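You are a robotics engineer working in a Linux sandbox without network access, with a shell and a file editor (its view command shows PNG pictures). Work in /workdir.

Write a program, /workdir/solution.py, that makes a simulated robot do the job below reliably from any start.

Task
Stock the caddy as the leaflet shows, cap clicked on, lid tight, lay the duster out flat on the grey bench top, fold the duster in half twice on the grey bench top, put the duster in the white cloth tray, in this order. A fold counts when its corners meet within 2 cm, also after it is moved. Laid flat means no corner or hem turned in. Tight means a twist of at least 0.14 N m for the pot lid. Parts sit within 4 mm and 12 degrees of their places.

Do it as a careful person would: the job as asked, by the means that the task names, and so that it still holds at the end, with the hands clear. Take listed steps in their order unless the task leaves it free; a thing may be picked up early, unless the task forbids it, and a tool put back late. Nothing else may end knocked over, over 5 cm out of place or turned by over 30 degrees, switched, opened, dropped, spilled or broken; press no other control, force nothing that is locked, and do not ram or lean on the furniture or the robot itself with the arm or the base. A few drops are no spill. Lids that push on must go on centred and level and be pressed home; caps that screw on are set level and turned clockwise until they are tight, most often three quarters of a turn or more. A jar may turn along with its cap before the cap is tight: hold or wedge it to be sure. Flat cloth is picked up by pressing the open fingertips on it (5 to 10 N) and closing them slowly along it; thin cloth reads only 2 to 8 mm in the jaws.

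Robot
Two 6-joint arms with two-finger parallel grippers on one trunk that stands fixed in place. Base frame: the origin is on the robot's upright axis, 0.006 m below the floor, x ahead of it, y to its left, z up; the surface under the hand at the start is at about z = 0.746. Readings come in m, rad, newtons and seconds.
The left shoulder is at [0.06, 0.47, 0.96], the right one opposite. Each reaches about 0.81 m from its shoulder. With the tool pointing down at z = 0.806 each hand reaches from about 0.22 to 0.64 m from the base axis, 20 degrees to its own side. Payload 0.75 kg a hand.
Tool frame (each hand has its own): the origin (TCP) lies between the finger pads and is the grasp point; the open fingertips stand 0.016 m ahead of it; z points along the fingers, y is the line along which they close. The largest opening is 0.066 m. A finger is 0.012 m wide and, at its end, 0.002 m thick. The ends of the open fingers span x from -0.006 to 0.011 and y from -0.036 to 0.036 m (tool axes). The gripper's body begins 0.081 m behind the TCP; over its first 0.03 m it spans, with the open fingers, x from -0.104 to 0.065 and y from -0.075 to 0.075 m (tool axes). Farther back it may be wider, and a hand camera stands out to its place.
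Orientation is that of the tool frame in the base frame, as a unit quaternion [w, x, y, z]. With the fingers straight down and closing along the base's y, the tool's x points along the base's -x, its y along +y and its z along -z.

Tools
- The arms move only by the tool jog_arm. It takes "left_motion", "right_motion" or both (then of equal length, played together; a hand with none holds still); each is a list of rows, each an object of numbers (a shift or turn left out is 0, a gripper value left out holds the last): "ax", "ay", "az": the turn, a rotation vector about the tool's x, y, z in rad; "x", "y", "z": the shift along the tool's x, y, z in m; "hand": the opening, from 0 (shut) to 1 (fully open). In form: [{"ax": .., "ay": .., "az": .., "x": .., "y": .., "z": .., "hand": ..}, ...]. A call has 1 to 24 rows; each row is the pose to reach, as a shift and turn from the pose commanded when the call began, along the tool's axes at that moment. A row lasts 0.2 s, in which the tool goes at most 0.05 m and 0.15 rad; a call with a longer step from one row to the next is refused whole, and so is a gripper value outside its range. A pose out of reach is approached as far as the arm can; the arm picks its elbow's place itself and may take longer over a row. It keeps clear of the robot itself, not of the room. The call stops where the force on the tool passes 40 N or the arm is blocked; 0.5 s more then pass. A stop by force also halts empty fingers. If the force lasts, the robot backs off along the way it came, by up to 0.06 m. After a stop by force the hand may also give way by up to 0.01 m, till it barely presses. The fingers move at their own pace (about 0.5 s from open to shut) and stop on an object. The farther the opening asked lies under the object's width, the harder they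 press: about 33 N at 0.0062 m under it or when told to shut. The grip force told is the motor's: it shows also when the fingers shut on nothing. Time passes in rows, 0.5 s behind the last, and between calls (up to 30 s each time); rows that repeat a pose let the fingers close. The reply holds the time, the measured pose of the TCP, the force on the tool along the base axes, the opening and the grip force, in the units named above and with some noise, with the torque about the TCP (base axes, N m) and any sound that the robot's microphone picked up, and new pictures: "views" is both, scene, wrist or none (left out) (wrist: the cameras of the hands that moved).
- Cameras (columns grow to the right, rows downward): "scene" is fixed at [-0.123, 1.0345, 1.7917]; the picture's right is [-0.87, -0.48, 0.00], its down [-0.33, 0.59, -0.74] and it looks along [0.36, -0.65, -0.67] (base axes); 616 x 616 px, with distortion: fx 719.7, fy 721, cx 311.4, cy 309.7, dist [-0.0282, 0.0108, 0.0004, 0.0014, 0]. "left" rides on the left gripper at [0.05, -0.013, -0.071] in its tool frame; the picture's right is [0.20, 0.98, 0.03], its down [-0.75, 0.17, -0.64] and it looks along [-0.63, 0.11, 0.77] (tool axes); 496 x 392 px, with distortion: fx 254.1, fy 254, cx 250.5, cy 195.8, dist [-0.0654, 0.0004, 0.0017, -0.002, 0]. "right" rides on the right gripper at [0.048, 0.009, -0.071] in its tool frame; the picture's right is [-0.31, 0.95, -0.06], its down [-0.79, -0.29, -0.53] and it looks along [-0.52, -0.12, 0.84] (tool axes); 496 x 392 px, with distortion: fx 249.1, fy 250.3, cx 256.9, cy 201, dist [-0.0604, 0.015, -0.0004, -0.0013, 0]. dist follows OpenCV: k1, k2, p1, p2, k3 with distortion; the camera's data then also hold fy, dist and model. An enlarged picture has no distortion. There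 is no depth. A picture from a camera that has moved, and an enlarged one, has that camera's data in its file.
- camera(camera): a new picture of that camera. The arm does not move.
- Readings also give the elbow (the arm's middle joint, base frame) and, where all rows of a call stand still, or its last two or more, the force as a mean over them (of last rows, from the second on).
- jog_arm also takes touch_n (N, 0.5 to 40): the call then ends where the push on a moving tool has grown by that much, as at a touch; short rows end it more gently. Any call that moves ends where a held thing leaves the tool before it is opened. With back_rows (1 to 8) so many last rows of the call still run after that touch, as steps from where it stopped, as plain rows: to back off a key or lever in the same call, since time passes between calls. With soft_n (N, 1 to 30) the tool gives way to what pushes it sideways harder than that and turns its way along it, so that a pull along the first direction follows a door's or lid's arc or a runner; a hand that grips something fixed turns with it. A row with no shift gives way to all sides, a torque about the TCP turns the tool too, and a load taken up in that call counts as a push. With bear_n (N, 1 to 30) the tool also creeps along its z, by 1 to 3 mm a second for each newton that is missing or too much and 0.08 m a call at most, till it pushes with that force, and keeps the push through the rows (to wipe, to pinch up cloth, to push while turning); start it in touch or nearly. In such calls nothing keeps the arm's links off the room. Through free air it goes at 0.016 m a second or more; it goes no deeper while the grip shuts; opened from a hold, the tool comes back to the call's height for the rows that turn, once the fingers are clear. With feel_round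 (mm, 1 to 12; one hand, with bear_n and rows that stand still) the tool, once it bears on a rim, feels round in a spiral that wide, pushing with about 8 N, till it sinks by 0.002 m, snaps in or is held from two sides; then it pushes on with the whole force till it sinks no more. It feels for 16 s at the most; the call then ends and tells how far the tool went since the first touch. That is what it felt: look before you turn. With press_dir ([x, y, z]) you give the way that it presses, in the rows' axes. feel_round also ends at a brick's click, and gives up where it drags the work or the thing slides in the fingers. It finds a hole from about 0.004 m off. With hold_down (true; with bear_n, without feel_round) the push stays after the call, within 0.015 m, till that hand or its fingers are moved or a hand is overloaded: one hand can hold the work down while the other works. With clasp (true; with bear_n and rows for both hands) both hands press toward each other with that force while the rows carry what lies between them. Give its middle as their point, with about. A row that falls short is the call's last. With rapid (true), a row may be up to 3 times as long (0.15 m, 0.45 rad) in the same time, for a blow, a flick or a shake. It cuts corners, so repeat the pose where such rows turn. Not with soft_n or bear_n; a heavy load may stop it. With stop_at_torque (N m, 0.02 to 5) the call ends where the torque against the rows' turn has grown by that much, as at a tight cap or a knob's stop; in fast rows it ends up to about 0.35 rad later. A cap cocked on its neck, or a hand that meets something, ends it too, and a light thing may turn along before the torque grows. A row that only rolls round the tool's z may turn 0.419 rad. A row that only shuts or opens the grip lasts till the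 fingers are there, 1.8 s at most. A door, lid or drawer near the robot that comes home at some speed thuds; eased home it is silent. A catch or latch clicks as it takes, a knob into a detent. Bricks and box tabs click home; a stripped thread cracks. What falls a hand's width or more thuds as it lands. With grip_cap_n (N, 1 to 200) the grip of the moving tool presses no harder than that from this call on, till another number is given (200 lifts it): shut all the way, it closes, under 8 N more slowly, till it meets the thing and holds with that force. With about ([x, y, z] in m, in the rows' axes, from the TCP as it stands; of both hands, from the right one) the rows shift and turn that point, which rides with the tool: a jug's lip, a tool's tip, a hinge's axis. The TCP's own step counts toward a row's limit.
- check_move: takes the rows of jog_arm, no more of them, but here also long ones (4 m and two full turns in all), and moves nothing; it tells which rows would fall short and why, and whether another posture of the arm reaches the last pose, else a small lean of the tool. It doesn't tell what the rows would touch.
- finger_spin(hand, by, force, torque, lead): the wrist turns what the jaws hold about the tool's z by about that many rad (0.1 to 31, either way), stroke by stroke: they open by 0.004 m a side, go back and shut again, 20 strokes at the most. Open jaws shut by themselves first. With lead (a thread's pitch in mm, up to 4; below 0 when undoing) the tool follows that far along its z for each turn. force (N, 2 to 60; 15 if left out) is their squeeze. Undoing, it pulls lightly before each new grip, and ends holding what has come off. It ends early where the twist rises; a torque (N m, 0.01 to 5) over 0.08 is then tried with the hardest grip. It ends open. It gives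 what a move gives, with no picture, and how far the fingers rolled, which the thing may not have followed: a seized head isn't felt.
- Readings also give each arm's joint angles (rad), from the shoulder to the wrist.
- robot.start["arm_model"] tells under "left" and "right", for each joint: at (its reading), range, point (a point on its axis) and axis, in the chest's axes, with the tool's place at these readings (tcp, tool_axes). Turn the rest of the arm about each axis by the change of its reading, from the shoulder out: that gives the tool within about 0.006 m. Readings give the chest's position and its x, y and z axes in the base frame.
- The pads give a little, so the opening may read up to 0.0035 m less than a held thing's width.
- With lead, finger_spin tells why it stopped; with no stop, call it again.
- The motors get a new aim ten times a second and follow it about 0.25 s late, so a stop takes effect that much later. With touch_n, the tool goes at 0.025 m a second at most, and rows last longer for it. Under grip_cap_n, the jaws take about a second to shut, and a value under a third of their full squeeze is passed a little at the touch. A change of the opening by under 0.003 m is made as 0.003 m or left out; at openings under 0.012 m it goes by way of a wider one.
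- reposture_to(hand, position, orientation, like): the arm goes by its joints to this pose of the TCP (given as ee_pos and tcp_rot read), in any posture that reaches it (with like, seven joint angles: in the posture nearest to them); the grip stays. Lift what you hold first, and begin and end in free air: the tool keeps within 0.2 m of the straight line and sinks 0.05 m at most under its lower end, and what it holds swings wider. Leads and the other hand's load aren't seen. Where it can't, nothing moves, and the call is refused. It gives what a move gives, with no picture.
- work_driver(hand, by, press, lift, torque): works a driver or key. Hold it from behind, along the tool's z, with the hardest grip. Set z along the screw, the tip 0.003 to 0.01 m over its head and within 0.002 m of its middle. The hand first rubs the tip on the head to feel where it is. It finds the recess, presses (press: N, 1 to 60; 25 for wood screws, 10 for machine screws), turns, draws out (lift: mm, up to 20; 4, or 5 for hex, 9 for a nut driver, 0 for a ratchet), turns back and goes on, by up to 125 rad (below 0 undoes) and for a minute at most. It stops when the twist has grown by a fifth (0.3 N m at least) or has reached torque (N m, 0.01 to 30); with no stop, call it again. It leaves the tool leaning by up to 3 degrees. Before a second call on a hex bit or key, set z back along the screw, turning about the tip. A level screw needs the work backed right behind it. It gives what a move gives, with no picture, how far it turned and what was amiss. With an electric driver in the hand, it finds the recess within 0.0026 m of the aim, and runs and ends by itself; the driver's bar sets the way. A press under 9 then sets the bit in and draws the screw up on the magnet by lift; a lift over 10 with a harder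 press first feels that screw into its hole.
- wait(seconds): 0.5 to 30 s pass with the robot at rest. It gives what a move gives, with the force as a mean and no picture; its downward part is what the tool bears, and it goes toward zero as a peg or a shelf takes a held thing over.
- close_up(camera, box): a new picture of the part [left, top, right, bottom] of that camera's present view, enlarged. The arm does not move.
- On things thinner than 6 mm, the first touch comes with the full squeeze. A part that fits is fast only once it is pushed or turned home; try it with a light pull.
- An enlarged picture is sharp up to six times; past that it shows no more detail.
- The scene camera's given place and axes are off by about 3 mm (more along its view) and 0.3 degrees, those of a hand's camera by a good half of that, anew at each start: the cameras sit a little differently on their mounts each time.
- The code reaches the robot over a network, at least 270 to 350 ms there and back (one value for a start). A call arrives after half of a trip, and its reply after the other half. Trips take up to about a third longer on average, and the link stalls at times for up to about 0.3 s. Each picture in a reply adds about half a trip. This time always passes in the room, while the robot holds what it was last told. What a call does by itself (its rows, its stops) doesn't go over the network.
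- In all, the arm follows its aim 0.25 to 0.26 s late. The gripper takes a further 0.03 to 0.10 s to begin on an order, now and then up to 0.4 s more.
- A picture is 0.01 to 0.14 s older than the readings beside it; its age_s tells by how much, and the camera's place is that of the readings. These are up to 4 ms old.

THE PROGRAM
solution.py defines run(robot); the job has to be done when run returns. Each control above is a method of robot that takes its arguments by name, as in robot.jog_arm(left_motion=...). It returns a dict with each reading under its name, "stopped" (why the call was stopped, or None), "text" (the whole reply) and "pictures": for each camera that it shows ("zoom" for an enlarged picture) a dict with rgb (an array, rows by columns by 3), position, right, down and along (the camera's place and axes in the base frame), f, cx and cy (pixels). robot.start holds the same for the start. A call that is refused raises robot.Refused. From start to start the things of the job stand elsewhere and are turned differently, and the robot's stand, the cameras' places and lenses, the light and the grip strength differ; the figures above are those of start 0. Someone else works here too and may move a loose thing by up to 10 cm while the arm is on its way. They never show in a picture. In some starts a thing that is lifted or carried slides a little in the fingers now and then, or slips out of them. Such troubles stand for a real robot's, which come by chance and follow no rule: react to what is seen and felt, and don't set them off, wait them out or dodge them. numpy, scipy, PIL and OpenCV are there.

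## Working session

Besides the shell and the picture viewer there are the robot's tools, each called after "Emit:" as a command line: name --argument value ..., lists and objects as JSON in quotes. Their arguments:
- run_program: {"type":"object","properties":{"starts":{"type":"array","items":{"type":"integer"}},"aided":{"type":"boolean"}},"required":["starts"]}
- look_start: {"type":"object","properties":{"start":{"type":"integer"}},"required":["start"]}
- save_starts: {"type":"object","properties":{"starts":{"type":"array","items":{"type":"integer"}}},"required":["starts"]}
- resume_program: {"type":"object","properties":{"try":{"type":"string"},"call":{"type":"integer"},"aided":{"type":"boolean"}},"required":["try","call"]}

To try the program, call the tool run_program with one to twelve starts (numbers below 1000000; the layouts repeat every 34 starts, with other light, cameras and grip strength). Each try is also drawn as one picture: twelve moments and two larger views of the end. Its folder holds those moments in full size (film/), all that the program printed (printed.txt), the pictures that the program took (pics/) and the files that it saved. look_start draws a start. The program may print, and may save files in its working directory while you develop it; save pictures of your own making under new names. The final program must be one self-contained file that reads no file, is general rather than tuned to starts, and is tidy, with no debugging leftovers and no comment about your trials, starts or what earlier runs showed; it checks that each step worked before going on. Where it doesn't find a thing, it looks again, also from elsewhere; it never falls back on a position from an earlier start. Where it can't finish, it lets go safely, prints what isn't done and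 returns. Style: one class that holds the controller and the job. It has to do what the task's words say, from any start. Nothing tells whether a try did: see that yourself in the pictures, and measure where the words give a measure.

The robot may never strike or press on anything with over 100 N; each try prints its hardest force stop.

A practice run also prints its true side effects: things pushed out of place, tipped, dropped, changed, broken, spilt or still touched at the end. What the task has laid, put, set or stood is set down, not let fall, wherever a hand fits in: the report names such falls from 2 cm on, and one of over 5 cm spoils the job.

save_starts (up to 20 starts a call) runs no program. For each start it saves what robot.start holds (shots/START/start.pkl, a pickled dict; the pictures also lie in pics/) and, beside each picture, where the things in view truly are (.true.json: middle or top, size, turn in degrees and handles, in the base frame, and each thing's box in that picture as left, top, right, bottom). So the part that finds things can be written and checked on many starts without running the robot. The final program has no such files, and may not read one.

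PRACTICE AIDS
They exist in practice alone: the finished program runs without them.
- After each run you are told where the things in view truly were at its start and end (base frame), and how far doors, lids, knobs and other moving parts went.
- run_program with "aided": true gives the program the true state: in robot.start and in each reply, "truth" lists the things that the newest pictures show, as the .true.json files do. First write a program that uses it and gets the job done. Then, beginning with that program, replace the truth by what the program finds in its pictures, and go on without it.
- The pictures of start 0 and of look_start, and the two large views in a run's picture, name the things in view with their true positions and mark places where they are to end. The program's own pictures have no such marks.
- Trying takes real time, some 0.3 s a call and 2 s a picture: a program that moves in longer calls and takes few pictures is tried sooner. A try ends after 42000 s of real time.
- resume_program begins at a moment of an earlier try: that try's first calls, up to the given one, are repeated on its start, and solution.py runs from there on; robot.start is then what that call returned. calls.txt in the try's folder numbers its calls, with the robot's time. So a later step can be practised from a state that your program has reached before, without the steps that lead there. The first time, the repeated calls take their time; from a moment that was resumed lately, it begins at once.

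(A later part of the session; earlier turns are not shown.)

```bash
cd /workdir && cat src/10_head.py; cat dev/harness.py
```

```text
"""Stock the mould care caddy, then spread, fold and put away the duster.

All lengths are in metres and all poses are 4 x 4 matrices.  The work frame is
the base frame as the scene camera sees it; both arms are calibrated into it by
looking at the caddy, whose shape is known.
"""
import functools
import itertools

import cv2
import numpy as np
from scipy import ndimage
from scipy.optimize import least_squares

EX, EY, UP = np.eye(3)
HANDS = ("left", "right")
OTHER = {"left": "right", "right": "left"}

# The arms.  The left one counts its three rolling joints the other way round.
SENSE = {"left": -1.0, "right": 1.0}
SHOULDER = {"left": np.array([0.06, 0.47, 0.96]), "right": np.array([0.06, -0.47, 0.96])}
UPPER_ARM, FOREARM, HAND_LENGTH, ELBOW_SET = 0.30586, 0.3, 0.19975, 0.19595
JOINTS = [0, 1, 3, 4, 5, 6]
JOINT_LOW = np.array([-2.2, -1.2, 0.5, -2.85, 0.22, -2.85])
JOINT_HIGH = np.array([2.2, 1.14, 2.72, 2.85, 2.0, 2.85])
SWEEP_RANGE = np.array([[-2.2, -1.2, 0.6, -2.92, 0.15, -2.92], [2.2, 1.18, 2.79, 2.92, 2.03, 2.92]])
JOINT_SPARE = np.array([0.5, 0.075, 0.15, 0.18, 0.15, 0.18])
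FRICTION_LAG = np.array([0.0025, 0.012, 0.0075, 0.005, 0.004, 0.0035])
GRAVITY_LAG = np.array([0.0, 0.01, 0.008, 0.0, 0.003, 0.0])
STIFFNESS = np.array([150.0, 265.0, 227.0, 78.0, 37.0, 10.0])
PLATFORM_EDGE, PLATFORM_TOP = 0.172, 0.885
OPENING = 0.066
TIP = 0.016
TIPS = np.array([0.003, 0.0, TIP])
PADS = np.array([0.003, 0.0, 0.01])

# The things.  Each has its origin in the middle of its foot and z along its axis.
BENCH_HEIGHT = 0.74
BENCH_SIZE = (1.18, 0.68)
TRAY_SIZE, TRAY_FLOOR = (0.24, 0.19, 0.025), 0.004
DUSTER_SIZE = np.array([0.272, 0.354, 0.0])
DUSTER_AREA = DUSTER_SIZE[0] * DUSTER_SIZE[1]
HEM_INSET, END_INSET = 0.03, 0.023
ANY_WAY = np.array([[np.cos(angle), np.sin(angle), 0.0] for angle in np.arange(6) * np.pi / 6])
# The swing that sets the hanging duster down: the hands' lead over the landing place, and their height less the duster's.
SWING = [(-0.086, -0.002), (-0.026, -0.002), (0.034, -0.002), (-0.002, -0.029), (-0.038, -0.057), (-0.064, -0.093),
         (-0.082, -0.115), (-0.094, -0.129)]
WHIP = [(-0.15, 0.0), (-0.075, -0.005), (-0.013, -0.003), (-0.092, -0.034), (-0.087, -0.105), (-0.115, -0.14)]
# The hands' way down to a hem's place: how far back, how high, how much the duster hangs, the twist.
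LAYING = [(0.14, 0.13, 1.0), (0.09, 0.08, 0.85, 0.18), (0.025, 0.055, 0.5, 0.18)]
SIDE_DEPTH = {"left": 0.022, "right": 0.016}
# The duster's rim with no, one and two folds: its least and most length and width, and its deepest dent.
FOLDED = [((0.343, 0.261), (0.374, 0.292), 0.013), ((0.338, 0.118), (0.37, 0.147), 0.018), ((0.16, 0.122), (0.19, 0.156), 0.018)]
REST_SIZE = (0.08, 0.13, 0.012)
REST_PLATE, REST_RAIL, RAIL_AT = (0.08, 0.13, 0.004), (0.008, 0.13, 0.012), 0.028
LEAFLET_WIDTH = 0.42
LEAFLET_RISE = np.array([0.0, 0.146, 0.267])
CADDY_SIZE = (0.19, 0.096, 0.03)
BOXES = {"caddy": CADDY_SIZE, "tray": TRAY_SIZE, "rest": REST_SIZE, "duster": (0.19, 0.19, 0.055)}
HOLES = {"pot": (0.058, 0.018, 0.023), "oil": (-0.005, 0.018, 0.01485),
         "can": (-0.064, 0.018, 0.01835), "stone": (0.058, -0.031, 0.00935),
         "rod": (-0.005, -0.031, 0.00785), "brush": (-0.064, -0.031, 0.00835)}
RADIUS = {"can": 0.0175, "oil": 0.014, "pot": 0.022, "cap": 0.0175, "lid": 0.0235,
          "brush": 0.007, "rod": 0.006, "stone": 0.006}
HEIGHT = {"can": 0.101, "oil": 0.1, "pot": 0.052, "cap": 0.027, "lid": 0.0125,
          "brush": 0.112, "rod": 0.11, "stone": 0.1}
GRIP_AT = {"can": 0.064, "oil": 0.046, "pot": 0.037, "cap": 0.014, "lid": 0.009,
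           "brush": 0.072, "rod": 0.086, "stone": 0.078}
TOW_AT, TOW_LAG = {"can": 0.054, "lid": 0.006}, 0.025
LOW_GRIP_AT = {"brush": 0.038, "rod": 0.048, "stone": 0.042}
# The parts in the leaflet's order: their hole, and the heights of their foot when it
# is home, when it meets the rim and when it is clear of what it goes into or onto.
SEATS = {"can": ("can", 0.007, 0.03, 0.03), "oil": ("oil", 0.007, 0.03, 0.03),
         "pot": ("pot", 0.007, 0.03, 0.03), "cap": ("can", 0.087, 0.094, 0.108),
         "lid": ("pot", 0.0535, 0.059, 0.059), "brush": ("brush", 0.007, 0.03, 0.03),
         "rod": ("rod", 0.007, 0.03, 0.03), "stone": ("stone", 0.007, 0.03, 0.03)}
STANDING = ("leaflet", "duster", "tray", "rest", "lid", "cap", "can", "oil", "pot")
LEANS = (0.0, 0.2, -0.2, 0.35, -0.4, 0.5, 0.65, 0.8, 0.95)
# Coloured bands: radius, from, to, colour, whether the lower and the upper face have it too.
BANDS = {"can": [(0.0176, 0.025, 0.074, "green", False, False), (0.005, 0.101, 0.101, "any", False, True)],
         "oil": [(0.014, 0.001, 0.058, "orange", True, True)],
         "pot": [(0.017, 0.052, 0.052, "yellow", False, True)],
         "cap": [(0.0175, 0.0, 0.0265, "green", True, True)],
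         "lid": [(0.0235, 0.0, 0.012, "red", True, True)]}
# The bars: number of sides, length of the sided part, its colour.
BARS = {"brush": (8, 0.08, "red"), "rod": (6, 0.11, "brass"), "stone": (4, 0.1, "slate")}
NOZZLE = [(0.0078, 0.069, 0.078, "black", True, True), (0.0017, 0.088, 0.1, "black", False, True)]
POT_WALL = [(0.0216, 0.001, 0.036, "any", True, False)]
BRISTLES = [(0.0062, 0.086, 0.112, "brass", False, True)]
# Colours after white balance: hue and its tolerance in degrees, least saturation.
HUES = {"blue": (216, 26, 0.28), "green": (136, 32, 0.2), "red": (1, 22, 0.33),
        "orange": (28, 19, 0.38), "yellow": (42, 21, 0.21), "wood": (34, 24, 0.2), "brass": (42, 21, 0.56),
        "cloth": (38, 30, 0.3)}
LOOK_ALIKES = (("can", "cap"), ("oil", "pot", "rest", "rod"), ("pot", "duster"), ("lid", "brush"))


# ---------------------------------------------------------------- geometry

def unit(v):
    v = np.asarray(v, float)
    return v / (np.linalg.norm(v, axis=-1, keepdims=True) + 1e-12)


def length(v):
    return np.linalg.norm(v, axis=-1)


def flat(v):
    return np.asarray(v) * [1.0, 1.0, 0.0]


def bearing(v):
    return np.arctan2(v[1], v[0])


def heading(angle):
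    return np.stack([np.cos(angle), np.sin(angle), np.zeros_like(angle, float)], -1)


def wrap(angle):
    return (angle + np.pi) % (2 * np.pi) - np.pi


def ramp(value, start, end):
    return np.clip((value - start) / (end - start), 0.0, 1.0)


def turn(vector):
    return cv2.Rodrigues(np.array(vector, float))[0]


def turn_vector(rotation):
    axis = (rotation - rotation.T)[[2, 0, 1], [1, 2, 0]] / 2
    cosine = (np.trace(rotation) - 1) / 2
    if cosine < -0.9:
        return cv2.Rodrigues(np.array(rotation))[0].ravel()
    return unit(axis) * np.arctan2(length(axis), cosine) if length(axis) > 1e-4 else axis


def about_z(angle):
    c, s = np.cos(angle), np.sin(angle)
    return np.array([[c, -s, 0.0], [s, c, 0.0], [0.0, 0.0, 1.0]])


def about_y(angle):
    c, s = np.cos(angle), np.sin(angle)
    return np.array([[c, 0.0, s], [0.0, 1.0, 0.0], [-s, 0.0, c]])


def swing(start, end):
    """The shortest rotation that takes one direction to another."""
    axis = np.cross(unit(start), unit(end))
    return turn(unit(axis) * np.arctan2(length(axis), unit(start) @ unit(end)))


def pose(rotation, place):
    result = np.eye(4)
    result[:3, :3], result[:3, 3] = rotation, place
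    return result


def inverse(frame):
    return pose(frame[:3, :3].T, -frame[:3, 3] @ frame[:3, :3])


def carry(frame, points):
    return np.asarray(points) @ frame[:3, :3].T + frame[:3, 3]


def shifted(frame, by):
    return pose(frame[:3, :3], frame[:3, 3] + by)


def hinge(rotation, pivot):
    return pose(rotation, pivot - rotation @ pivot)


def nudge(six):
    return pose(turn(six[:3]), six[3:6])


def six_of(frame):
    return np.r_[turn_vector(frame[:3, :3]), frame[:3, 3]]


def between(start, end, part):
    return start @ nudge(part * six_of(inverse(start) @ end))


def pointing_down(yaw, lean=0.0, toward=None):
    """A tool orientation: the camera faces along yaw, the fingers lean toward a bearing."""
    side = np.cross(heading(yaw if toward is None else toward), UP)
    return turn(lean * side) @ about_z(yaw) @ np.diag([-1.0, 1.0, -1.0])


def box_corners(size):
    """The corners of a box that stands on the origin, the upper four first, clockwise."""
    signs = [(1, 1), (1, -1), (-1, -1), (-1, 1)]
    return np.array([[x / 2, y / 2, z] for z in (1, 0) for x, y in signs]) * size


def segment_gap(points, start, end):
    along = end - start
    part = np.clip(((points - start) * along).sum(-1) / ((along ** 2).sum(-1) + 1e-12), 0, 1)
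    return length(points - start - part[..., None] * along)


def arm_frames(hand, q):
    """The elbow's place and the tool's pose at these joint angles."""
    sense = SENSE[hand]
    waist = about_z(sense * q[0])
    forearm = waist @ about_y(q[1] + q[2])
    tool = forearm @ about_z(sense * q[3]) @ about_y(q[4]) @ about_z(sense * q[5])
    elbow = SHOULDER[hand] + UPPER_ARM * waist @ about_y(q[1] + ELBOW_SET)[:, 2]
    return elbow, pose(tool, elbow + FOREARM * forearm[:, 2] + HAND_LENGTH * tool[:, 2])


def forward(hand, q):
    return arm_frames(hand, q)[1]


def backward(hand, tool):
    """Joint angles for a tool pose, elbow up; out of reach the arm comes out straight."""
    sense = SENSE[hand]
    wrist = tool[:3, 3] - HAND_LENGTH * tool[:3, 2] - SHOULDER[hand]
    cosine = (wrist @ wrist - UPPER_ARM ** 2 - FOREARM ** 2) / (2 * UPPER_ARM * FOREARM)
    bend = np.arccos(min(max(cosine, -1.0), 1.0))
    rise = (np.arctan2(np.hypot(wrist[0], wrist[1]), wrist[2])
            - np.arctan2(FOREARM * np.sin(bend), UPPER_ARM + FOREARM * np.cos(bend)))
    rest = (about_z(bearing(wrist)) @ about_y(rise + bend)).T @ tool[:3, :3]
    return np.array([sense * bearing(wrist), rise - ELBOW_SET, bend + ELBOW_SET,
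                     sense * bearing(rest[:, 2]), np.arccos(min(max(rest[2, 2], -1.0), 1.0)),
                     sense * np.arctan2(rest[2, 1], -rest[2, 0])])


def joint_rates(hand, q, point=(0.0, 0.0, 0.0)):
    """How the tool turns, and a point that rides with it moves, with each joint."""
    here = forward(hand, q)
    moved = [forward(hand, q + 1e-5 * step) for step in np.eye(6)]
    return np.array([np.r_[turn_vector(tool[:3, :3] @ here[:3, :3].T), carry(tool, point) - carry(here, point)]
                     for tool in moved]).T / 1e-5


def joint_room(q):
    """How far a posture stays inside the range that the arm works well in."""
    return min((q - JOINT_LOW).min(), (JOINT_HIGH - q).min())


@functools.lru_cache(maxsize=None)
def hand_points(width):
    """Points on the hand's surface, in tool axes, at this opening."""
    sections = np.array([(-0.06, -0.026, 0.027, 0.007, 0.028), (-0.04, -0.026, 0.027, 0.007, 0.026),
                         (-0.02, -0.017, 0.016, 0.004, 0.019), (-0.003, -0.009, 0.012, 0.0, 0.01),
                         (0.007, -0.005, 0.01, 0.0, 0.005), (TIP, 0.0, 0.007, 0.0, 0.002)])
    half = []
    for z in np.arange(TIP, -0.06, -0.0065):
        back, front, inner, outer = (np.interp(z, sections[:, 0], column) for column in sections.T[1:])
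        half += [(x, width / 2 + outer, z) for x in np.linspace(back, front, int((front - back) / 0.008) + 2)]
        half += [(x, width / 2 + y, z) for x in (back, front) for y in (inner, (inner + outer) / 2)]
    half += itertools.product((-0.022, 0.0, 0.022), (0.0, 0.025, 0.05, 0.076), (-0.073, -0.098))
    half += itertools.product((0.045, 0.064), (0.0, 0.027), (-0.072, -0.09))
    half += [(x, y, z) for y in (0.0, 0.025) for x, z in
             [(-0.04, -0.086), (-0.07, -0.112), (-0.09, -0.103), (-0.106, -0.096), (-0.116, -0.118),
              (-0.075, -0.137), (-0.035, -0.17), (0.03, -0.17)]]
    return np.vstack([half, np.array(half) * [1, -1, 1]])


def grip_of(along, lean, ahead=0.0):
    """The pose in the tool's frame of a thing that is held so far from its foot, at this lean."""
    rotation = about_y(lean) @ np.diag([-1.0, 1.0, -1.0])
    return pose(rotation, PADS + ahead * UP - along * rotation[:, 2])


def body_points(name):
    """Points on the surface of a round thing."""
    ring = RADIUS[name] * heading(np.arange(8) * np.pi / 4)
    return np.vstack([ring + part * HEIGHT[name] * UP for part in (0.0, 0.25, 0.5, 0.75, 1.0)])


def distance_to(name, frame, points):
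    """How far points are from a thing; below zero inside it."""
    x, y, z = carry(inverse(frame), points).T
    if name in RADIUS:
        radius = RADIUS[name] + 0.001 * (name in BARS)
        if name == "oil":
            radius = np.interp(z, (0.06, 0.072, 0.081, 0.084), (radius, 0.009, 0.009, 0.005))
        gaps = [np.hypot(x, y) - radius, z - HEIGHT[name], -z]
    elif name == "leaflet":
        slope = unit(LEAFLET_RISE)
        gaps = [np.abs(x) - LEAFLET_WIDTH / 2, z * slope[1] - y * slope[2] - 0.005, z - LEAFLET_RISE[2]]
    else:
        size = BOXES[name]
        gaps = [np.abs(x) - size[0] / 2, np.abs(y) - size[1] / 2, z - size[2]]
        if name == "rest":
            gaps[2] = np.clip(np.abs(np.abs(x) - RAIL_AT) - REST_RAIL[0] / 2, gaps[2], z - REST_PLATE[2])
        elif name == "tray":
            gaps[2] = np.clip(-np.maximum(*gaps[:2]) - 0.004, gaps[2], z - 0.004)
    return np.linalg.norm(np.maximum(gaps, 0), axis=0) + np.minimum(np.max(gaps, 0), 0)
import pickle, time, os, traceback
np.set_printoptions(suppress=True, linewidth=220, precision=2)
TRUE = dict(caddy='care caddy', can='spray can', pot='grease pot', oil='oil bottle', brush='wire brush', rod='brass rod', stone='polishing stone', cap='can cap', lid='pot lid', duster='duster', tray='white cloth tray', rest='tool rest', bench='grey bench top', leaflet='leaflet')
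V = {}
class Dev(Job):
    def __init__(self, robot, state=None):
        self.log = []; self.n = 0; self.truth = {t['name']: t for t in robot.start.get('truth', [])}; self.t0 = time.time()
        if state is None: Job.__init__(self, robot)
        else:
            self.__dict__.update(pickle.load(open(state, 'rb'))); self.robot = robot; self.now.update(robot.start); self.__dict__.setdefault('going', {h: np.zeros(6) for h in HANDS}); self.__dict__.setdefault('lost', {}); self.__dict__.setdefault('folds', 0); self.clicked = False; self.__dict__.setdefault('pulls', 0); self.__dict__.setdefault('turned_over', False); self.__dict__.setdefault('hangs', 0); self.__dict__.setdefault('smoothed', []); self.__dict__.setdefault('random', np.random.default_rng(0)); self.stocker = 'left'; self.__dict__.setdefault('mishaps', 0); self.__dict__.setdefault('lid_turn', 0); self.__dict__.setdefault('caddy_home', self.place['caddy']); self.grey = {(c, z): self.grey.get((c, z), self.grey.get(c)).copy() for c in self.wide for z in (False, True)}
    def call(self, control, **k):
        t = time.time(); aim = {h: self.aim[h].copy() for h in HANDS}
        r = Job.call(self, control, **k); self.n += 1
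        self.truth.update({t['name']: t for t in r.get('truth', [])})
        e = dict(n=self.n, control=control, args=k, reply={a: b for a, b in r.items() if a != 'pictures'}, real=time.time() - t, aim=aim, tool={h: self.tool(h) for h in HANDS}, q=dict(self.q))
        if 'camera' in k: e['frame'] = self.camera_frame(k['camera']); e['grey'] = self.grey[k['camera'], control == 'close_up'].copy()
        self.log.append(e)
        extra = [l for l in r['text'].split('\n') if not l.startswith(('time', 'left_', 'right_', 'chest', 'left joints', 'right joints', 'stops so far', 'stopped in')) and 'stops so far' not in l and 'of its own' not in l and l.strip() not in ('', 'taken')]
        if extra or r['stopped']: self.note('   >>', control, r['stopped'], '|', ' / '.join(extra))
        return r
    def note(self, *a):
        with open('notes.txt', 'a') as f: print(f"[{self.n} {self.now.get('time')}]", *[round(float(x), 4) if isinstance(x, (float, np.floating)) else x for x in a], file=f)
    def mark(self, name):
        d = {k: v for k, v in self.__dict__.items() if k not in ('robot', 'log', 't0')}; d['now'] = {k: v for k, v in self.now.items() if k != 'pictures'}
        pickle.dump(d, open(f'state_{self.n}_{name}.pkl', 'wb')); self.note('MARK', name, 'real', round(time.time() - self.t0), 'cpu', round(time.process_time()))
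        if name == 'seen' and not self.folds and time.time() - self.t0 > V.get('limit', 1e9): raise KeyError('time')
    def true(self, name):
        t = self.truth.get(TRUE[name]) or self.truth.get('cloth tray' if name == 'tray' else '')
        return t
    def adopt_truth(self, names=('can','pot','oil','cap','lid','tray','rest','leaflet')):
        c = self.true('caddy'); self.off = self.place['caddy'][:3, 3] - (np.array(c['centre']) - [0, 0, .015])
        for n in names:
            t = self.truth.get('cloth tray') if n == 'tray' else self.true(n)
            if t is None: continue
            p = np.array(t['centre']) + self.off; p[2] = self.level; R = about_z(np.radians(t.get('yaw', 0)))
            if n == 'leaflet': p = p - R @ [0, .085, 0]
            self.place[n] = pose(R, p)
    def to_true(self):
        c = self.caddy0; return pose(about_z(np.radians(c[0]['yaw'])), np.array(c[0]['centre']) - [0, 0, .015]) @ inverse(c[1])
    def miss(self, name, frame):
        if not hasattr(self, 'caddy0'): self.caddy0 = (self.true('caddy'), self.place['caddy'])
        t = self.truth.get('cloth tray') if name == 'tray' else self.true(name)
        if not t or not self.caddy0[0]: return ''
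        c = np.array(t['centre']); mine = carry(self.to_true(), self.extent(name, frame).mean(0))
        return 'vs truth', ((mine - c) * 1000).round(1).tolist(), t.get('yaw'), t.get('tilt')
    def draw(self, view, outline, frame, tag):
        im = (view['image'] * 150).clip(0, 255).astype(np.uint8)[..., ::-1].copy()
        for o, f in zip(*((outline, frame) if isinstance(outline, list) else ([outline], [frame]))):
            for e in o(carry(inverse(f), view['eye'])):
                for p in project(view, carry(f, e[0])): cv2.circle(im, tuple(int(v) for v in np.clip(p, -9, 9999) + .5), 1, (255, 0, 255), -1)
        cv2.imwrite(f'fit_{self.n:03d}_{len(os.listdir(".")):03d}_{tag}.jpg', im)
    def cloth_note(self, views, rim, tag='cloth'):
        d = self.true('duster'); c = np.r_[(rim.min(0) + rim.max(0))[:2] / 2, self.level]; H = .26; cell = .0013
        g = level_grid(c, H, cell)[::-1, ::-1].transpose(1, 0, 2); ims = [sample(v['image'], project(v, g)) for v in views]; im = (np.where((g[..., 1:2] > c[1]), ims[0], ims[-1]) * 150).clip(0, 255).astype(np.uint8)[..., ::-1].copy()
        P = lambda p: (int((H - p[1] + c[1]) / cell + .5), int((H - p[0] + c[0]) / cell + .5))
        for p in rim[::4]: im[min(P(p)[1], len(im) - 1), min(P(p)[0], len(im) - 1)] = (255, 0, 255)
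        for t, b, a, s in rim_corners(rim): cv2.putText(im, f'{s:.1f}', P(t - .012 * (a + b)), 0, .35, (255, 255, 255))
        box = rim_box(rim); own = []
        if d:
            own = carry(inverse(self.to_true()), np.array(d['own_corners']))
            for i, p in enumerate(own): cv2.circle(im, P(p), 2, (255, 0, 0), -1); cv2.putText(im, str(i), P(p), 0, .4, (255, 0, 0))
            own = ((own - self.level * UP) * 1000).round().astype(int).tolist()
        cv2.putText(im, f'{os.getcwd()[-11:]} {self.n} {d and d.get("lies_open")}', (3, 14), 0, .45, (255, 255, 255))
        cv2.imwrite(f'fit_{self.n:03d}_{tag}.jpg', im)
        self.note(tag, 'area', round(ring_area(rim) / .0972, 3), 'sides', (length(np.roll(box, -1, 0) - box) * 1000).round(), 'dent', round(1000 * length(even_ring(box)[:, None] - rim).min(1).max()), '|', d and (d.get('lies_open'), round(1000 * (d['top_z'] - self.caddy0[0]['centre'][2] + .015))), own, own and d['lies_open'] < .6 and ('GAP', [int(length(np.array(own[a]) - own[b])) for a, b in ((0, 3), (1, 2), (0, 1), (2, 3), (0, 2), (1, 3))]) or '')
    def own(self):
        d = self.true('duster')
        return d and ((carry(inverse(self.to_true()), np.array(d['own_corners'])) - self.level * UP) * 1000).round().astype(int).tolist()
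    def snap(self, tag, p, s=(.11, .11, .04)):
        if V.get('snap', 1): self.look('scene', p + box_corners(s)); self.note('   SNAP', tag, self.own(), [self.width(h) for h in HANDS], [int((self.tips(h)[2, 3] - self.level) * 1e3) for h in HANDS])
    def peek(self, h, *a):
        p, q = (carry(self.tool(k), hand_points(round(self.width(k), 3))) for k in HANDS)
        if V.get('snap', 1): self.look(h)
        self.note('   SNAP' if V.get('snap', 1) else '   peek', h, self.own(), self.width(h), round(length(p[:, None] - q).min() * 1000), self.force(h), *a)
    def done(self): pickle.dump(self.log, open('log.pkl', 'wb'))
def find_state(robot):
    import glob
    if not robot.start.get('time'): return None
    best = []
    for f in glob.glob('/workdir/runs/*/state_*.pkl'):
        if not any(k in f for k in globals().get('MARKS', ('stocked',))): continue
        now = pickle.load(open(f, 'rb'))['now']
        best.append((abs(now['time'] - robot.start['time']) * .002 + sum(length(np.array(now[h + '_ee_pos']) - robot.start[h + '_ee_pos']) for h in HANDS), -os.path.getmtime(f), f))
    open('notes.txt', 'a').write(f'STATE {min(best)}\n')
    return min(best)[2]
def run(robot):
    job = Dev(robot, globals().get('STATE') or find_state(robot))
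    try: experiment(job)
    except Exception: job.note(traceback.format_exc()); print(traceback.format_exc()[-600:])
    finally: job.done()
def next_variant():
    L = open('/workdir/tmp/queue.txt').read().strip().split('\n'); open('/workdir/tmp/queue.txt', 'w').write('\n'.join(L[1:] + L[:1]))
    open('notes.txt', 'a').write('VARIANT ' + L[0] + '\n'); return eval('dict(' + L[0] + ')')
def at_call(j, run, n):
    j.n = n
    for h in HANDS: j.q[h] = j.read_joints(h)
    j.aim = [e for e in pickle.load(open(f'/workdir/runs/{run}/log.pkl', 'rb')) if e['n'] == n + 1][0]['aim']
```

```bash
cd /workdir && ls runs | tail -5; ls runs/097*/ | head -50; cat runs/097*/notes.txt | cut -c1-220 | head -60; cat tmp/show.py; cat tmp/queue.txt
```

```text
096_start55
096_start56
096_start57
096_start58
097_start57
calls.txt
film
film.png
fit_475_cloth.jpg
fit_477_006_aim.jpg
fit_478_007_aim.jpg
fit_503_cloth.jpg
fit_505_009_aim.jpg
fit_506_010_aim.jpg
fit_531_cloth.jpg
fit_533_012_aim.jpg
fit_534_013_aim.jpg
fit_559_cloth.jpg
log.pkl
notes.txt
pics
printed.txt
solution.py
STATE (np.float64(0.0027785902412773783), -1799083658.0568879, '/workdir/runs/096_start57/state_472_seen.pkl')
VARIANT trials=[(.14,.03),(.11,.03),(.085,.025)]
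[475 896.9] cloth area 1.006 sides [355. 272. 360. 276.] dent 6 | (0.99, 8) [[263, 132, 1], [308, -215, 6], [575, -189, 1], [535, 165, 1]] 
[477 900.4] aim left [-0.72 -1.31] 1.0
[478 900.4] aim right [-0.42  1.23] 1.0
[482 908.5]    SNAP left [[292, 138, 1], [343, -212, 7], [573, -187, 1], [525, 166, 1]] 0.0301 80 [-4.3  3.6  9.3] gathered 0.14 0.03
[483 908.5]    SNAP right [[292, 138, 1], [343, -212, 7], [573, -187, 1], [525, 166, 1]] 0.0283 80 [-4.  -1.4  9.5] gathered 0.14 0.03
[487 917.3]    SNAP left [[289, 135, 1], [333, -212, 6], [573, -187, 1], [526, 166, 1]] 0.0333 347 [-2.   1.2  2.6] before
[488 917.3]    SNAP right [[289, 135, 1], [333, -212, 6], [573, -187, 1], [526, 166, 1]] 0.0325 348 [-1.4 -0.9  1.8] before
[490 920.8]    SNAP left [[289, 135, 1], [333, -212, 6], [573, -187, 1], [526, 166, 1]] 0.0329 307 [-3.1  9.2 10.6] in
[491 920.8]    SNAP right [[289, 135, 1], [333, -212, 6], [573, -187, 1], [526, 166, 1]] 0.0322 307 [ -4.9 -11.3  13.4] in
[494 927.9] overhang left 0.029 0.0014 [[259, 127, 6], [303, -210, 10], [574, -187, 1], [527, 166, 1]] [288.82 118.97 738.04]
[495 927.9] overhang right 0.0262 0.0018 [[259, 127, 6], [303, -210, 10], [574, -187, 1], [527, 166, 1]] [ 325.73 -195.76  737.49]
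[497 930.8]    SNAP lifted [[267, 126, 45], [313, -206, 49], [575, -187, 1], [527, 166, 1]] [0.0014, 0.0018] [31, 31]
[503 942.4] cloth area 1.015 sides [354. 278. 360. 276.] dent 8 | (0.99, 8) [[260, 130, 1], [304, -216, 3], [575, -187, 1], [527, 166, 1]] 
[505 945.8] aim left [-0.24 -1.11] 1.0
[506 945.8] aim right [0.22 1.65] 1.0
[510 954.0]    SNAP left [[292, 132, 1], [341, -209, 4], [571, -188, 1], [521, 165, 1]] 0.029 78 [-4.7  1.1 12.3] gathered 0.11 0.03
[511 954.0]    SNAP right [[292, 132, 1], [342, -209, 4], [571, -188, 1], [521, 165, 1]] 0.028 78 [-2.  -0.3  8.6] gathered 0.11 0.03
[515 962.9]    SNAP left [[277, 129, 1], [328, -213, 4], [573, -187, 1], [522, 165, 1]] 0.0318 346 [-2.4  1.9  2.2] before
[516 962.9]    SNAP right [[277, 129, 1], [328, -213, 4], [573, -187, 1], [522, 165, 1]] 0.0304 345 [-1.1 -0.2  2. ] before
[517 965.9]    >> jog_arm stopped in row 6 (left hand): the force on the tool passed its limit at 44 N (the readings are from after the stop); the commanded pose is now the measured one | 
[518 965.9]    SNAP left [[277, 129, 1], [328, -213, 4], [573, -187, 1], [522, 165, 1]] 0.0318 328 [ 1.  -1.2 -0.5] in
[519 965.9]    SNAP right [[277, 129, 1], [328, -213, 4], [573, -187, 1], [522, 165, 1]] 0.0304 329 [ 1.8  2.2 -0.1] in
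[522 972.5] overhang left 0.0391 0.0 [[275, 128, 1], [320, -212, 2], [573, -187, 1], [522, 165, 1]] [289.18 116.55 739.79]
[523 972.5] overhang right 0.0375 0.0 [[275, 128, 1], [320, -212, 2], [573, -187, 1], [522, 165, 1]] [ 325.62 -199.85  738.88]
[525 975.4]    SNAP lifted [[274, 129, 1], [321, -212, 4], [573, -187, 1], [522, 165, 1]] [0.0, 0.0] [35, 32]
[531 986.9] cloth area 0.956 sides [349. 265. 361. 262.] dent 8 | (0.94, 16) [[274, 130, 1], [320, -213, 4], [573, -187, 1], [522, 165, 1]] 
[533 990.4] aim left [-0.38 -1.45] 0.9048
[534 990.4] aim right [0.5  1.64] 0.9578
[538 998.5]    SNAP left [[307, 129, 1], [360, -206, 1], [569, -189, 1], [520, 164, 1]] 0.0248 73 [-4.2  3.4 12.7] gathered 0.085 0.025
[539 998.5]    SNAP right [[307, 129, 1], [360, -206, 1], [569, -189, 1], [520, 164, 1]] 0.0248 73 [-4.7 -1.7 11.2] gathered 0.085 0.025
[543 1007.3]    SNAP left [[284, 129, 1], [327, -214, 2], [570, -189, 1], [520, 164, 1]] 0.0322 341 [-2.2  1.3  2.4] before
[544 1007.3]    SNAP right [[284, 129, 1], [327, -214, 2], [570, -189, 1], [520, 164, 1]] 0.0318 341 [-1.7 -1.3  2. ] before
[545 1010.4]    >> jog_arm stopped in row 7 (left hand): the force on the tool passed its limit at 40 N (the readings are from after the stop); the commanded pose is now the measured one | 
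[546 1010.4]    SNAP left [[284, 129, 1], [327, -214, 2], [570, -189, 1], [520, 164, 1]] 0.0322 322 [ 1.  -1.1  0. ] in
[547 1010.4]    SNAP right [[284, 129, 1], [327, -214, 2], [570, -189, 1], [520, 164, 1]] 0.0311 322 [2.1 2.4 1. ] in
[550 1016.6] overhang left 0.0239 0.0024 [[278, 130, 11], [301, -210, 5], [571, -189, 1], [521, 164, 1]] [297.66 111.92 741.23]
[551 1016.6] overhang right 0.0392 0.0 [[278, 130, 11], [301, -210, 5], [571, -189, 1], [521, 164, 1]] [ 336.9  -193.85  739.58]
[553 1019.5]    SNAP lifted [[281, 131, 39], [303, -212, 2], [571, -189, 1], [522, 165, 1]] [0.0024, 0.0] [32, 33]
[559 1031.1] cloth area 0.993 sides [351. 277. 361. 266.] dent 7 | (0.96, 10) [[267, 132, 1], [301, -214, 3], [571, -189, 1], [522, 165, 1]] 
"""show.py COLS W item... ; item = RUN:N (view of call N), RUN:fN (fit pictures of call N), or a file"""
from dev.util import *
cols,w=int(sys.argv[1]),int(sys.argv[2]);ims=[];C={}
for a in sys.argv[3:]:
    if ':' not in a: L=[cv2.imread(a)]
    else:
        run,ns=a.split(':');L=[]
        for n in ns.split(','):
            if n[0]=='f': L+=[cv2.imread(f) for f in sorted(glob.glob(f'runs/{run}/fit_{int(n[1:]):03d}_*'))]
            else:
                V=C.setdefault(run,None) or views(run);C[run]=V;k=max(k for k in V if k<=int(n));L.append(bgr(load(V[k])['image']))
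    for im in L:
        s=w/max(im.shape[:2]);im=cv2.resize(im,None,fx=s,fy=s,interpolation=cv2.INTER_AREA);cv2.putText(im,a[-22:],(3,12),0,.4,(255,255,255));ims.append(im)
H=max(i.shape[0] for i in ims);ims=[np.pad(i,((0,H-i.shape[0]),(0,w-i.shape[1]),(0,0))) for i in ims]
while len(ims)%cols: ims.append(ims[0]*0)
cv2.imwrite('tmp/o.png',np.vstack([np.hstack(ims[i:i+cols]) for i in range(0,len(ims),cols)]))
trials=[(.14,.03),(.11,.03),(.085,.025)]
```

```bash
cd /workdir && export PYTHONPATH=$PYTHONPATH:. && python tmp/show.py 3 480 097_start57:482,487,488,490,491,494,495,497,f503
```

```text
(no output)
```

View /workdir/tmp/o.png

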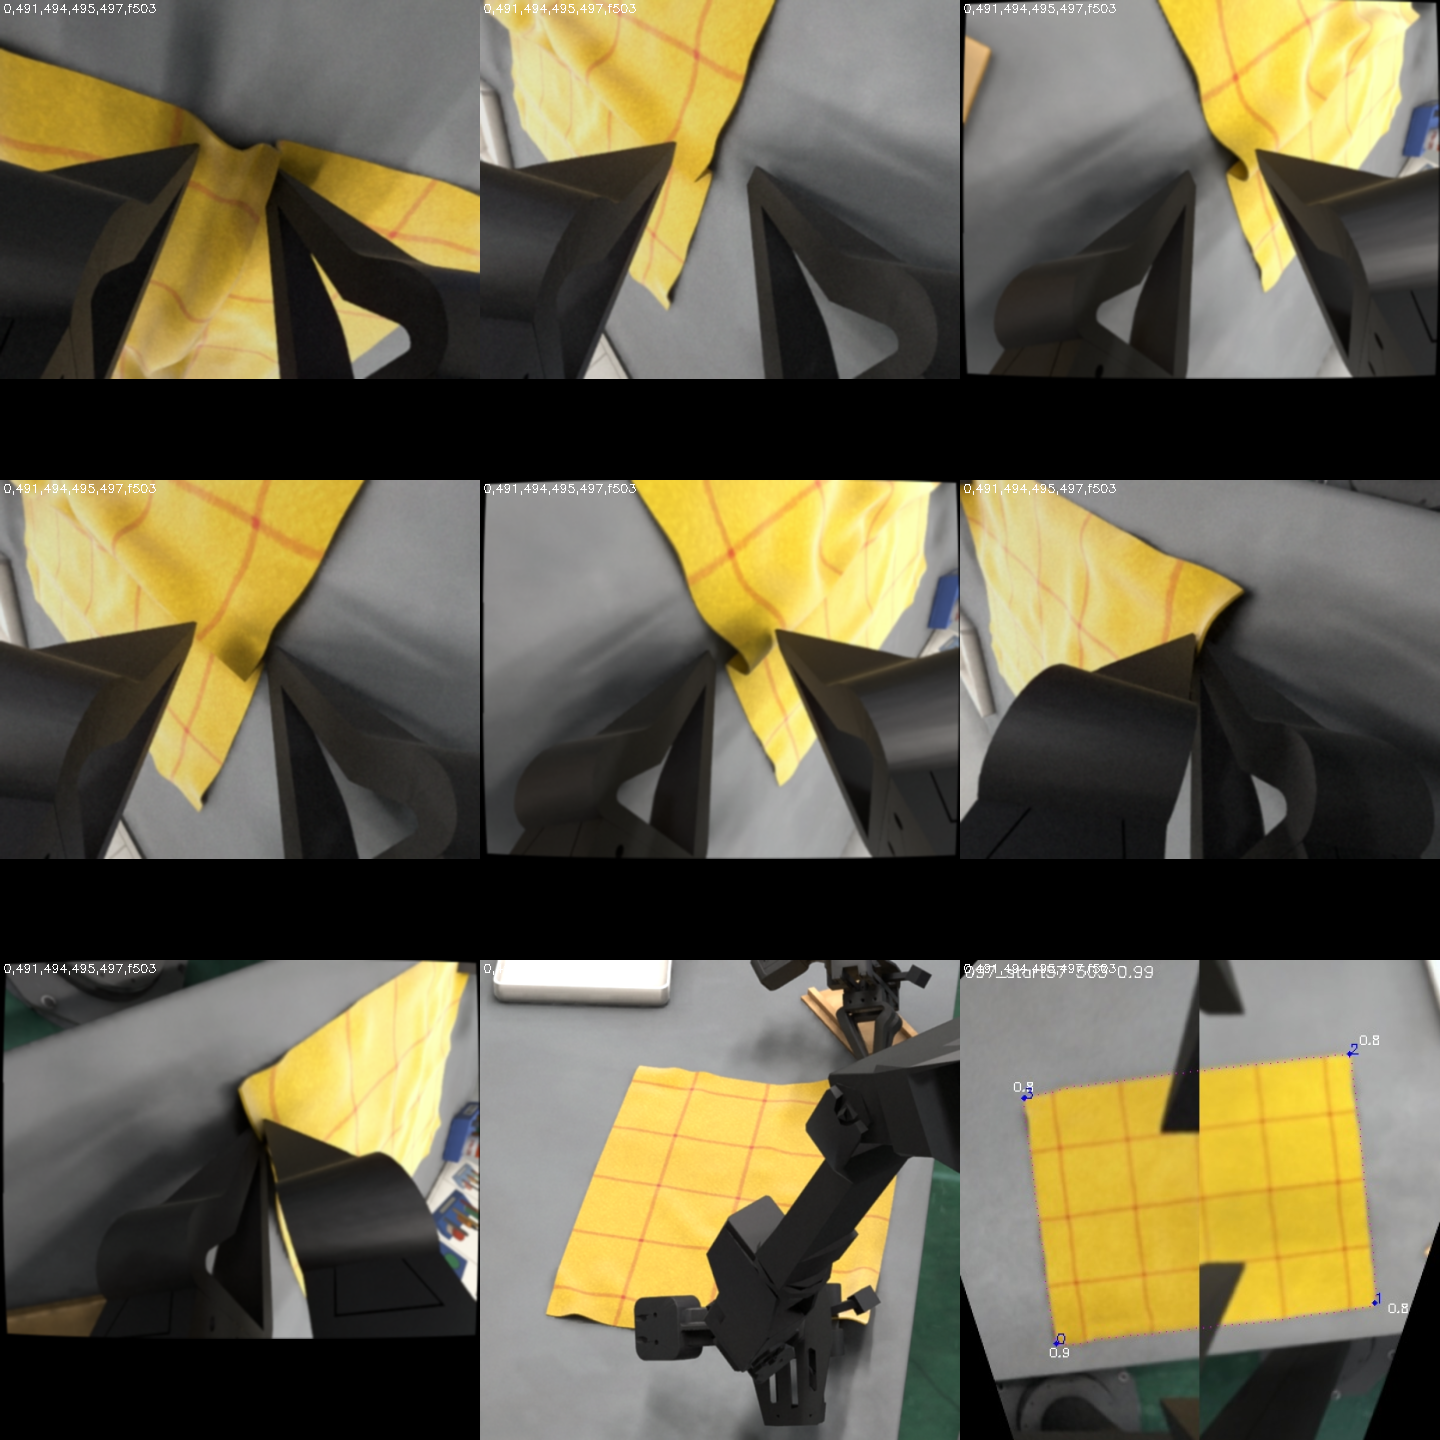

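```bash
cd /workdir && cat > tmp/r2.py <<'EOF'
MARKS=('seen',)
def holds(corners,angle,slant,tilt,ahead=0.,out=0.,height=0.,width=0.,half=.136,inset=.02,depth=.018):
    H={};r=half-inset;rise=0.003+height+0.002*angle+r*(.81*np.sin(angle)+.2*np.sin(angle)**4)
    for hand,corner in corners.items():
        inward,upward=SENSE[hand]*EY,SENSE[hand]*UP;along=np.cos(slant)*inward+np.sin(slant)*EX
        R=about_y(angle)@turn(tilt*np.cos(angle)*np.cross(UP,along))@np.column_stack([np.cross(upward,along),upward,along])
        H[hand]=corner@pose(R,(half-r*np.cos(angle)+ahead)*EX+(depth-out)*inward+rise*UP+width/2*np.sign(np.cos(angle))*SENSE[hand]*R[:,1])
    return H
def experiment(j):
    v=next_variant();at,gap=v.get('at',.14),v.get('gap',.03);s0,s1,t1,t2,W=v['s0'],v['s1'],v.get('t1',.95),v.get('t2',1.1),v.get('W',.05)
    rim=j.see_duster();frame=j.frame_of(rim,j.site[:3,0]);box=rim_box(rim);along=frame[:3,0]
    corners={h:pose(frame[:3,:3],box[(box@frame[:3,:3]@[1,SENSE[h],0]).argmin()]) for h in HANDS}
    st=j.pair_up({h:j.stances(h,carry(corners[h],[at,SENSE[h]*.014,0]),along) for h in HANDS})[1]
    aimed=j.take_aim(st,rim);corners={h:aimed[h]@inverse(st[h])@corners[h] for h in HANDS};st=aimed
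    outward=dict.fromkeys(HANDS,-along)
    j.touch_down(j.raised(st,0,outward,OPENING/2),OPENING)
    j.stroke(st,np.r_[OPENING,OPENING,np.linspace(OPENING,gap,6),gap],v.get('force',4.5),outward)
    j.sweep([j.raised(st,.06,outward,gap/2)],.015,touching=False)
    ahead=at-gap/2-.008-.02
    j.hover_over(holds(corners,0,s0,.8,ahead,.045,.03,W),W)
    j.sweep([holds(corners,0,s0,.8,ahead,.035,.004,W)],.012,touching=False)
    j.sweep([holds(corners,0,s0,.8,ahead,.03,0,W),holds(corners,0,s0,.8,ahead,.002,0,W)],.007)
    for h in HANDS: j.peek(h,'in',(j.tips(h)-holds(corners,0,s0,.8,ahead,.002,0,W)[h])[:3,3]*1000)
    j.sweep([holds(corners,0,s0,.8,ahead*.7,0,0,W),holds(corners,0,s1,.8,0,0,0,W)],.008)
    for h in HANDS: j.peek(h,'slid')
    j.press([holds(corners,0,s1,.8+(t1-.8)*(1-w/W),width=w) for w in np.r_[np.linspace(W,0,8),0]],np.r_[np.linspace(W,0,8),0],0.)
    for h in HANDS: j.note('overhang',h,j.overhang(h,corners[h]),j.width(h),j.own(),j.tips(h)[:3,3]*1000)
    j.check_hold(HANDS)
    A=np.linspace(0,np.pi,13)
    j.sweep([holds(corners,a,s1,t1) for a in A[1:7]],.014);j.snap('up',frame[:3,3],(.3,.38,.1))
    end=frame@pose(np.eye(3),np.abs(carry(inverse(frame),box)[:,0]).mean()*EX)
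    found=j.track(end,1,DUSTER_SIZE[1],.04);move=(end if found is None else found)@inverse(end)
    j.note('moved',six_of(inverse(end)@move@end)*1000)
    corners={h:move@corners[h] for h in HANDS}
    j.sweep([holds(corners,a,s1,t2) for a in A[7:10]],.014);j.snap('over',frame[:3,3],(.3,.38,.1))
    for h in HANDS: j.peek(h)
    j.sweep([holds(corners,a,s1,t2) for a in A[10:]],.012);j.snap('down',frame[:3,3],(.3,.38,.1))
    for h in HANDS: j.peek(h,(j.tips(h)-holds(corners,np.pi,s1,t2)[h])[:3,3]*1000,j.q[h])
    ws=np.array([0,.014,.024,.024])
    j.press([holds(corners,np.pi,s1,t2,width=w) for w in ws],ws,0.)
    j.sweep([holds(corners,np.pi,s1,t2,o*np.sin(s1)*.6,o,k,.024) for o,k in ((.02,.008),(.04,.06))],.012,touching=False)
    j.snap('released',frame[:3,3],(.3,.38,.1))
    j.place['duster']=frame@pose(np.eye(3),.068*EX)
    j.see_duster()
EOF
cat > tmp/queue.txt <<'EOF'
s0=.2,s1=.7
EOF
export PYTHONPATH=$PYTHONPATH:. && python build.py tmp/r2.py && cat tmp/k3.py && cat > tmp/t5.py <<'EOF'
from dev.util import *
exec(open('tmp/r2.py').read())
j=state('096_start57','472')
frame=pose(about_z(.13),[.42,-.027,j.level]);corners={h:frame@pose(np.eye(3),[-.136,-.177*SENSE[h],0]) for h in HANDS}
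for s in (.4,.7,1.):
  for a in np.linspace(0,np.pi,7):
    H=holds(corners,a,s,.95 if a<1.6 else 1.1);Q=j.postures(H)
    print(s,round(a,2),[(Q[h].round(2).tolist(),round(joint_room(Q[h]),2),round(j.clearance(h,Q[h],0.,('duster','bench')),3),round(carry(j.tool(h,Q[h]),hand_points(0.))[:,2].min()-j.level,3)) for h in HANDS])
EOF
grep -n "def state" -A12 dev/util.py; python tmp/t5.py | sed 's/np.float64//g'
```

```text
unused: {'work'} set()
"""dry run of the cloth moves with an ideal arm"""
from dev.util import *
import lib
class Dry(Dev):
    def play(s,aims,widths=None,**k):
        n=max(map(len,aims.values()))
        for i in range(n):
            for h,p in aims.items():
                q=p[min(i,len(p)-1)]+s.sag[h]-s.going[h]*FRICTION_LAG;s.w['jump']=max(s.w['jump'],np.abs(q-s.q[h]).max());s.q[h]=q;s.aim[h]=p[min(i,len(p)-1)]
                s.w['room']=min(s.w['room'],joint_room(q));s.w['clear']=min(s.w['clear'],s.clearance(h,q,.03,('duster','bench')))
                s.w['low']=min(s.w['low'],carry(s.tool(h),hand_points(.01)[hand_points(.01)[:,2]<0])[:,2].min()-s.level)
            s.w['gap']=min(s.w['gap'],s.hand_gap({}))
        return dict(stopped=None,whole=True,text='')
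    def take_aim(s,st,rim): s.hover_over(s.raised(st,.03,{h:t[:3,2] for h,t in st.items()},-.1),OPENING);return st
    def width(s,h): return .003
    def span(s): return min(Dev.span(s),s.full)
    def track(s,line,*a): return line
    def snap(s,*a):0
    def peek(s,*a):0
    def note(s,*a):0
    def mark(s,*a):0
    def over(s):
        c=s.site[:3,3];s.go({h:s.outlook(h,c-.185*SENSE[h]*EY,.4,SENSE[h]*np.pi/2-bearing(c-.185*SENSE[h]*EY-SHOULDER[h])) for h in HANDS},{})
def trial(r,name,f):
    j=state(r,'site');del j.note;j.__class__=Dry;j.__dict__.update(hangs=1,pulls=0,smoothed=[],turned_over=False,random=np.random.default_rng(0));j.w=dict(jump=0,room=9,clear=9,low=9,gap=9)
    try: j.over();f(j);j.over();e=''
    except Exception as x: e=repr(x)[:50]
    w=j.w
    if e or w['jump']>.4 or w['room']<-.08 or w['clear']<.005 or w['gap']<.015 or w['low']<0 or len(sys.argv)<3: print(r,name,{k:round(float(v),3) for k,v in w.items()},e)
def lay(j,k,turned,over,fold=False):
    c=carry(j.site@pose(about_z(np.pi/2*turned),turned*np.array([.02,np.clip(-j.site[1,3],-.04,.04),0])),box_corners(DUSTER_SIZE)[:4]);rim=even_ring(c);C=rim_corners(rim)
    H=[(a,b) for a,b in zip(C,C[1:]+C[:1])];h=max(H,key=lambda h:unit(np.cross(UP,h[1][0]-h[0][0]))@heading(k*np.pi/2));j.hems=lambda *a:[h];j.full=length(h[0][0]-h[1][0])-.052
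    j.fold_lengthwise(rim) if fold else j.spread(rim)
    if j.pulls: raise KeyError('pull')
if __name__=='__main__':
  for r in sys.argv[1:]:
    for k in range(4):
        for turned in (0,1):
            for over in (0,): trial(r,f'hem {"near right far left".split()[k]} turned{turned} over{over}',lambda j:lay(j,k,turned,over))
            if (k+turned)%2==0: trial(r,f'fold {k}',lambda j:lay(j,k,turned,0,True))
    for a in range(8):
        trial(r,f'pin {a}',lambda j:(setattr(j,'pulls',3),j.pull_out(even_ring(carry(j.site,box_corners((.17,.19,0))[:4]+.04*heading(a*np.pi/4))))))
12:def state(run,name=''):
13-    run=sorted(glob.glob(f'/workdir/runs/{run}*'),key=len)[0];f=sorted(glob.glob(f'{run}/state_*{name}.pkl'),key=lambda f:int(f.split('state_')[1].split('_')[0]))[-1]
14-    j=Dev.__new__(Dev);j.__dict__.update(pickle.load(open(f,'rb')));j.note=print;return j
15-def bgr(im): return (im*150).clip(0,255).astype(np.uint8)[...,::-1].copy()
16-def topdown(v,c,half=.25,cell=.001): return bgr(sample(v['image'],project(v,level_grid(np.array(c),half,cell)[::-1,::-1].transpose(1,0,2))))Traceback (most recent call last):
  File "/workdir/tmp/t5.py", line 3, in <module>
    j=state('096_start57','472')
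  File "/workdir/dev/util.py", line 13, in state
    run=sorted(glob.glob(f'/workdir/runs/{run}*'),key=len)[0];f=sorted(glob.glob(f'{run}/state_*{name}.pkl'),key=lambda f:int(f.split('state_')[1].split('_')[0]))[-1]
                                                                ~~~~~~~~~~~~~~~~~~~~~~~~~~~~~~~~~~~~~~~~~~~~~~~~~~~~~~~~~~~~~~~~~~~~~~~~~~~~~~~~~~~~~~~~~~~~~~~~~~^^^^
IndexError: list index out of range
```

```bash
cd /workdir && export PYTHONPATH=$PYTHONPATH:. && sed -i "s/'472')/'472_seen')/" tmp/t5.py && python tmp/t5.py | sed 's/np.float64//g'
```

```text
0.4 0.0 [([0.95, 0.51, 2.29, 2.99, 0.32, -1.46], (-0.14), (0.017), (0.002)), ([0.56, 0.48, 2.39, 2.06, 0.43, -1.14], (0.21), (0.019), (0.002))]
0.4 0.52 [([0.68, 0.45, 2.15, 1.42, 0.61, 0.18], (0.39), (0.068), (0.05)), ([0.4, 0.47, 2.09, 1.06, 0.82, 0.04], (0.6), (0.058), (0.05))]
0.4 1.05 [([0.47, 0.5, 2.08, 1.53, 0.97, 0.36], (0.64), (0.103), (0.065)), ([0.26, 0.59, 1.88, 1.14, 1.2, 0.37], (0.55), (0.06), (0.065))]
0.4 1.57 [([0.41, 0.51, 2.1, 1.85, 0.99, 0.59], (0.62), (0.137), (0.066)), ([0.2, 0.62, 1.85, 1.4, 1.19, 0.73], (0.52), (0.054), (0.066))]
0.4 2.09 [([0.48, 0.49, 2.05, 2.09, 0.61, 0.96], (0.39), (0.125), (0.07)), ([0.27, 0.58, 1.86, 1.54, 0.8, 1.18], (0.56), (0.063), (0.07))]
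0.4 2.62 [([0.51, 0.62, 1.7, 0.86, 0.45, 2.54], (0.23), (0.094), (0.055)), ([0.37, 0.71, 1.53, 0.85, 0.66, 2.23], (0.43), (0.071), (0.055))]
0.4 3.14 [([0.43, 0.95, 1.15, 0.57, 1.07, 3.05], (-0.2), (0.057), (0.008)), ([0.37, 1.12, 0.81, 0.51, 1.3, 2.84], (0.01), (0.034), (0.008))]
0.7 0.0 [([1.07, 0.52, 2.27, -2.42, 0.35, -1.95], (0.13), (-0.001), (0.002)), ([0.68, 0.45, 2.46, 2.7, 0.39, -1.39], (0.15), (0.029), (0.002))]
0.7 0.52 [([0.79, 0.38, 2.17, 1.19, 0.37, 0.72], (0.15), (0.046), (0.051)), ([0.49, 0.37, 2.19, 1.04, 0.58, 0.35], (0.36), (0.066), (0.051))]
0.7 1.05 [([0.58, 0.37, 2.08, 1.29, 0.7, 0.82], (0.48), (0.094), (0.097)), ([0.34, 0.44, 1.96, 1.01, 0.95, 0.67], (0.7), (0.092), (0.097))]
0.7 1.57 [([0.48, 0.39, 2.02, 1.43, 0.72, 1.07], (0.5), (0.139), (0.112)), ([0.28, 0.49, 1.83, 1.13, 0.99, 1.01], (0.65), (0.1), (0.112))]
0.7 2.09 [([0.51, 0.46, 1.89, 1.25, 0.5, 1.65], (0.28), (0.124), (0.099)), ([0.33, 0.55, 1.72, 1.06, 0.75, 1.5], (0.53), (0.104), (0.099))]
0.7 2.62 [([0.5, 0.67, 1.53, 0.54, 0.69, 2.61], (0.24), (0.093), (0.055)), ([0.39, 0.76, 1.35, 0.58, 0.86, 2.26], (0.38), (0.087), (0.055))]
0.7 3.14 [([0.43, 1.07, 0.91, 0.51, 1.31, 2.86], (-0.01), (0.055), (0.008)), ([0.38, 1.42, 0.2, 0.46, 1.7, 2.72], (-0.3), (0.037), (0.008))]
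1.0 0.0 [([1.18, 0.54, 2.2, -1.74, 0.46, -2.27], (0.24), (-0.012), (0.002)), ([0.83, 0.45, 2.48, -2.92, 0.38, -1.63], (-0.07), (0.033), (0.002))]
1.0 0.52 [([0.91, 0.37, 2.12, 0.28, 0.32, 1.94], (0.1), (0.031), (0.051)), ([0.61, 0.3, 2.22, 0.77, 0.38, 0.93], (0.16), (0.074), (0.051))]
1.0 1.05 [([0.7, 0.33, 2.0, 0.71, 0.6, 1.6], (0.38), (0.087), (0.098)), ([0.46, 0.34, 1.97, 0.73, 0.77, 1.13], (0.55), (0.114), (0.098))]
1.0 1.57 [([0.58, 0.37, 1.87, 0.75, 0.69, 1.77], (0.47), (0.141), (0.122)), ([0.39, 0.43, 1.76, 0.74, 0.9, 1.4], (0.68), (0.147), (0.122))]
1.0 2.09 [([0.56, 0.49, 1.7, 0.54, 0.67, 2.21], (0.45), (0.135), (0.1)), ([0.41, 0.56, 1.57, 0.62, 0.83, 1.79], (0.58), (0.142), (0.1))]
1.0 2.62 [([0.52, 0.75, 1.33, 0.35, 0.94, 2.55], (0.3), (0.1), (0.056)), ([0.43, 0.84, 1.16, 0.38, 1.06, 2.2], (0.3), (0.106), (0.056))]
1.0 3.14 [([0.44, 1.24, 0.56, 0.44, 1.59, 2.69], (-0.1), (0.063), (0.008)), ([0.41, 1.42, 0.2, 0.4, 1.81, 2.46], (-0.3), (0.046), (0.009))]
```

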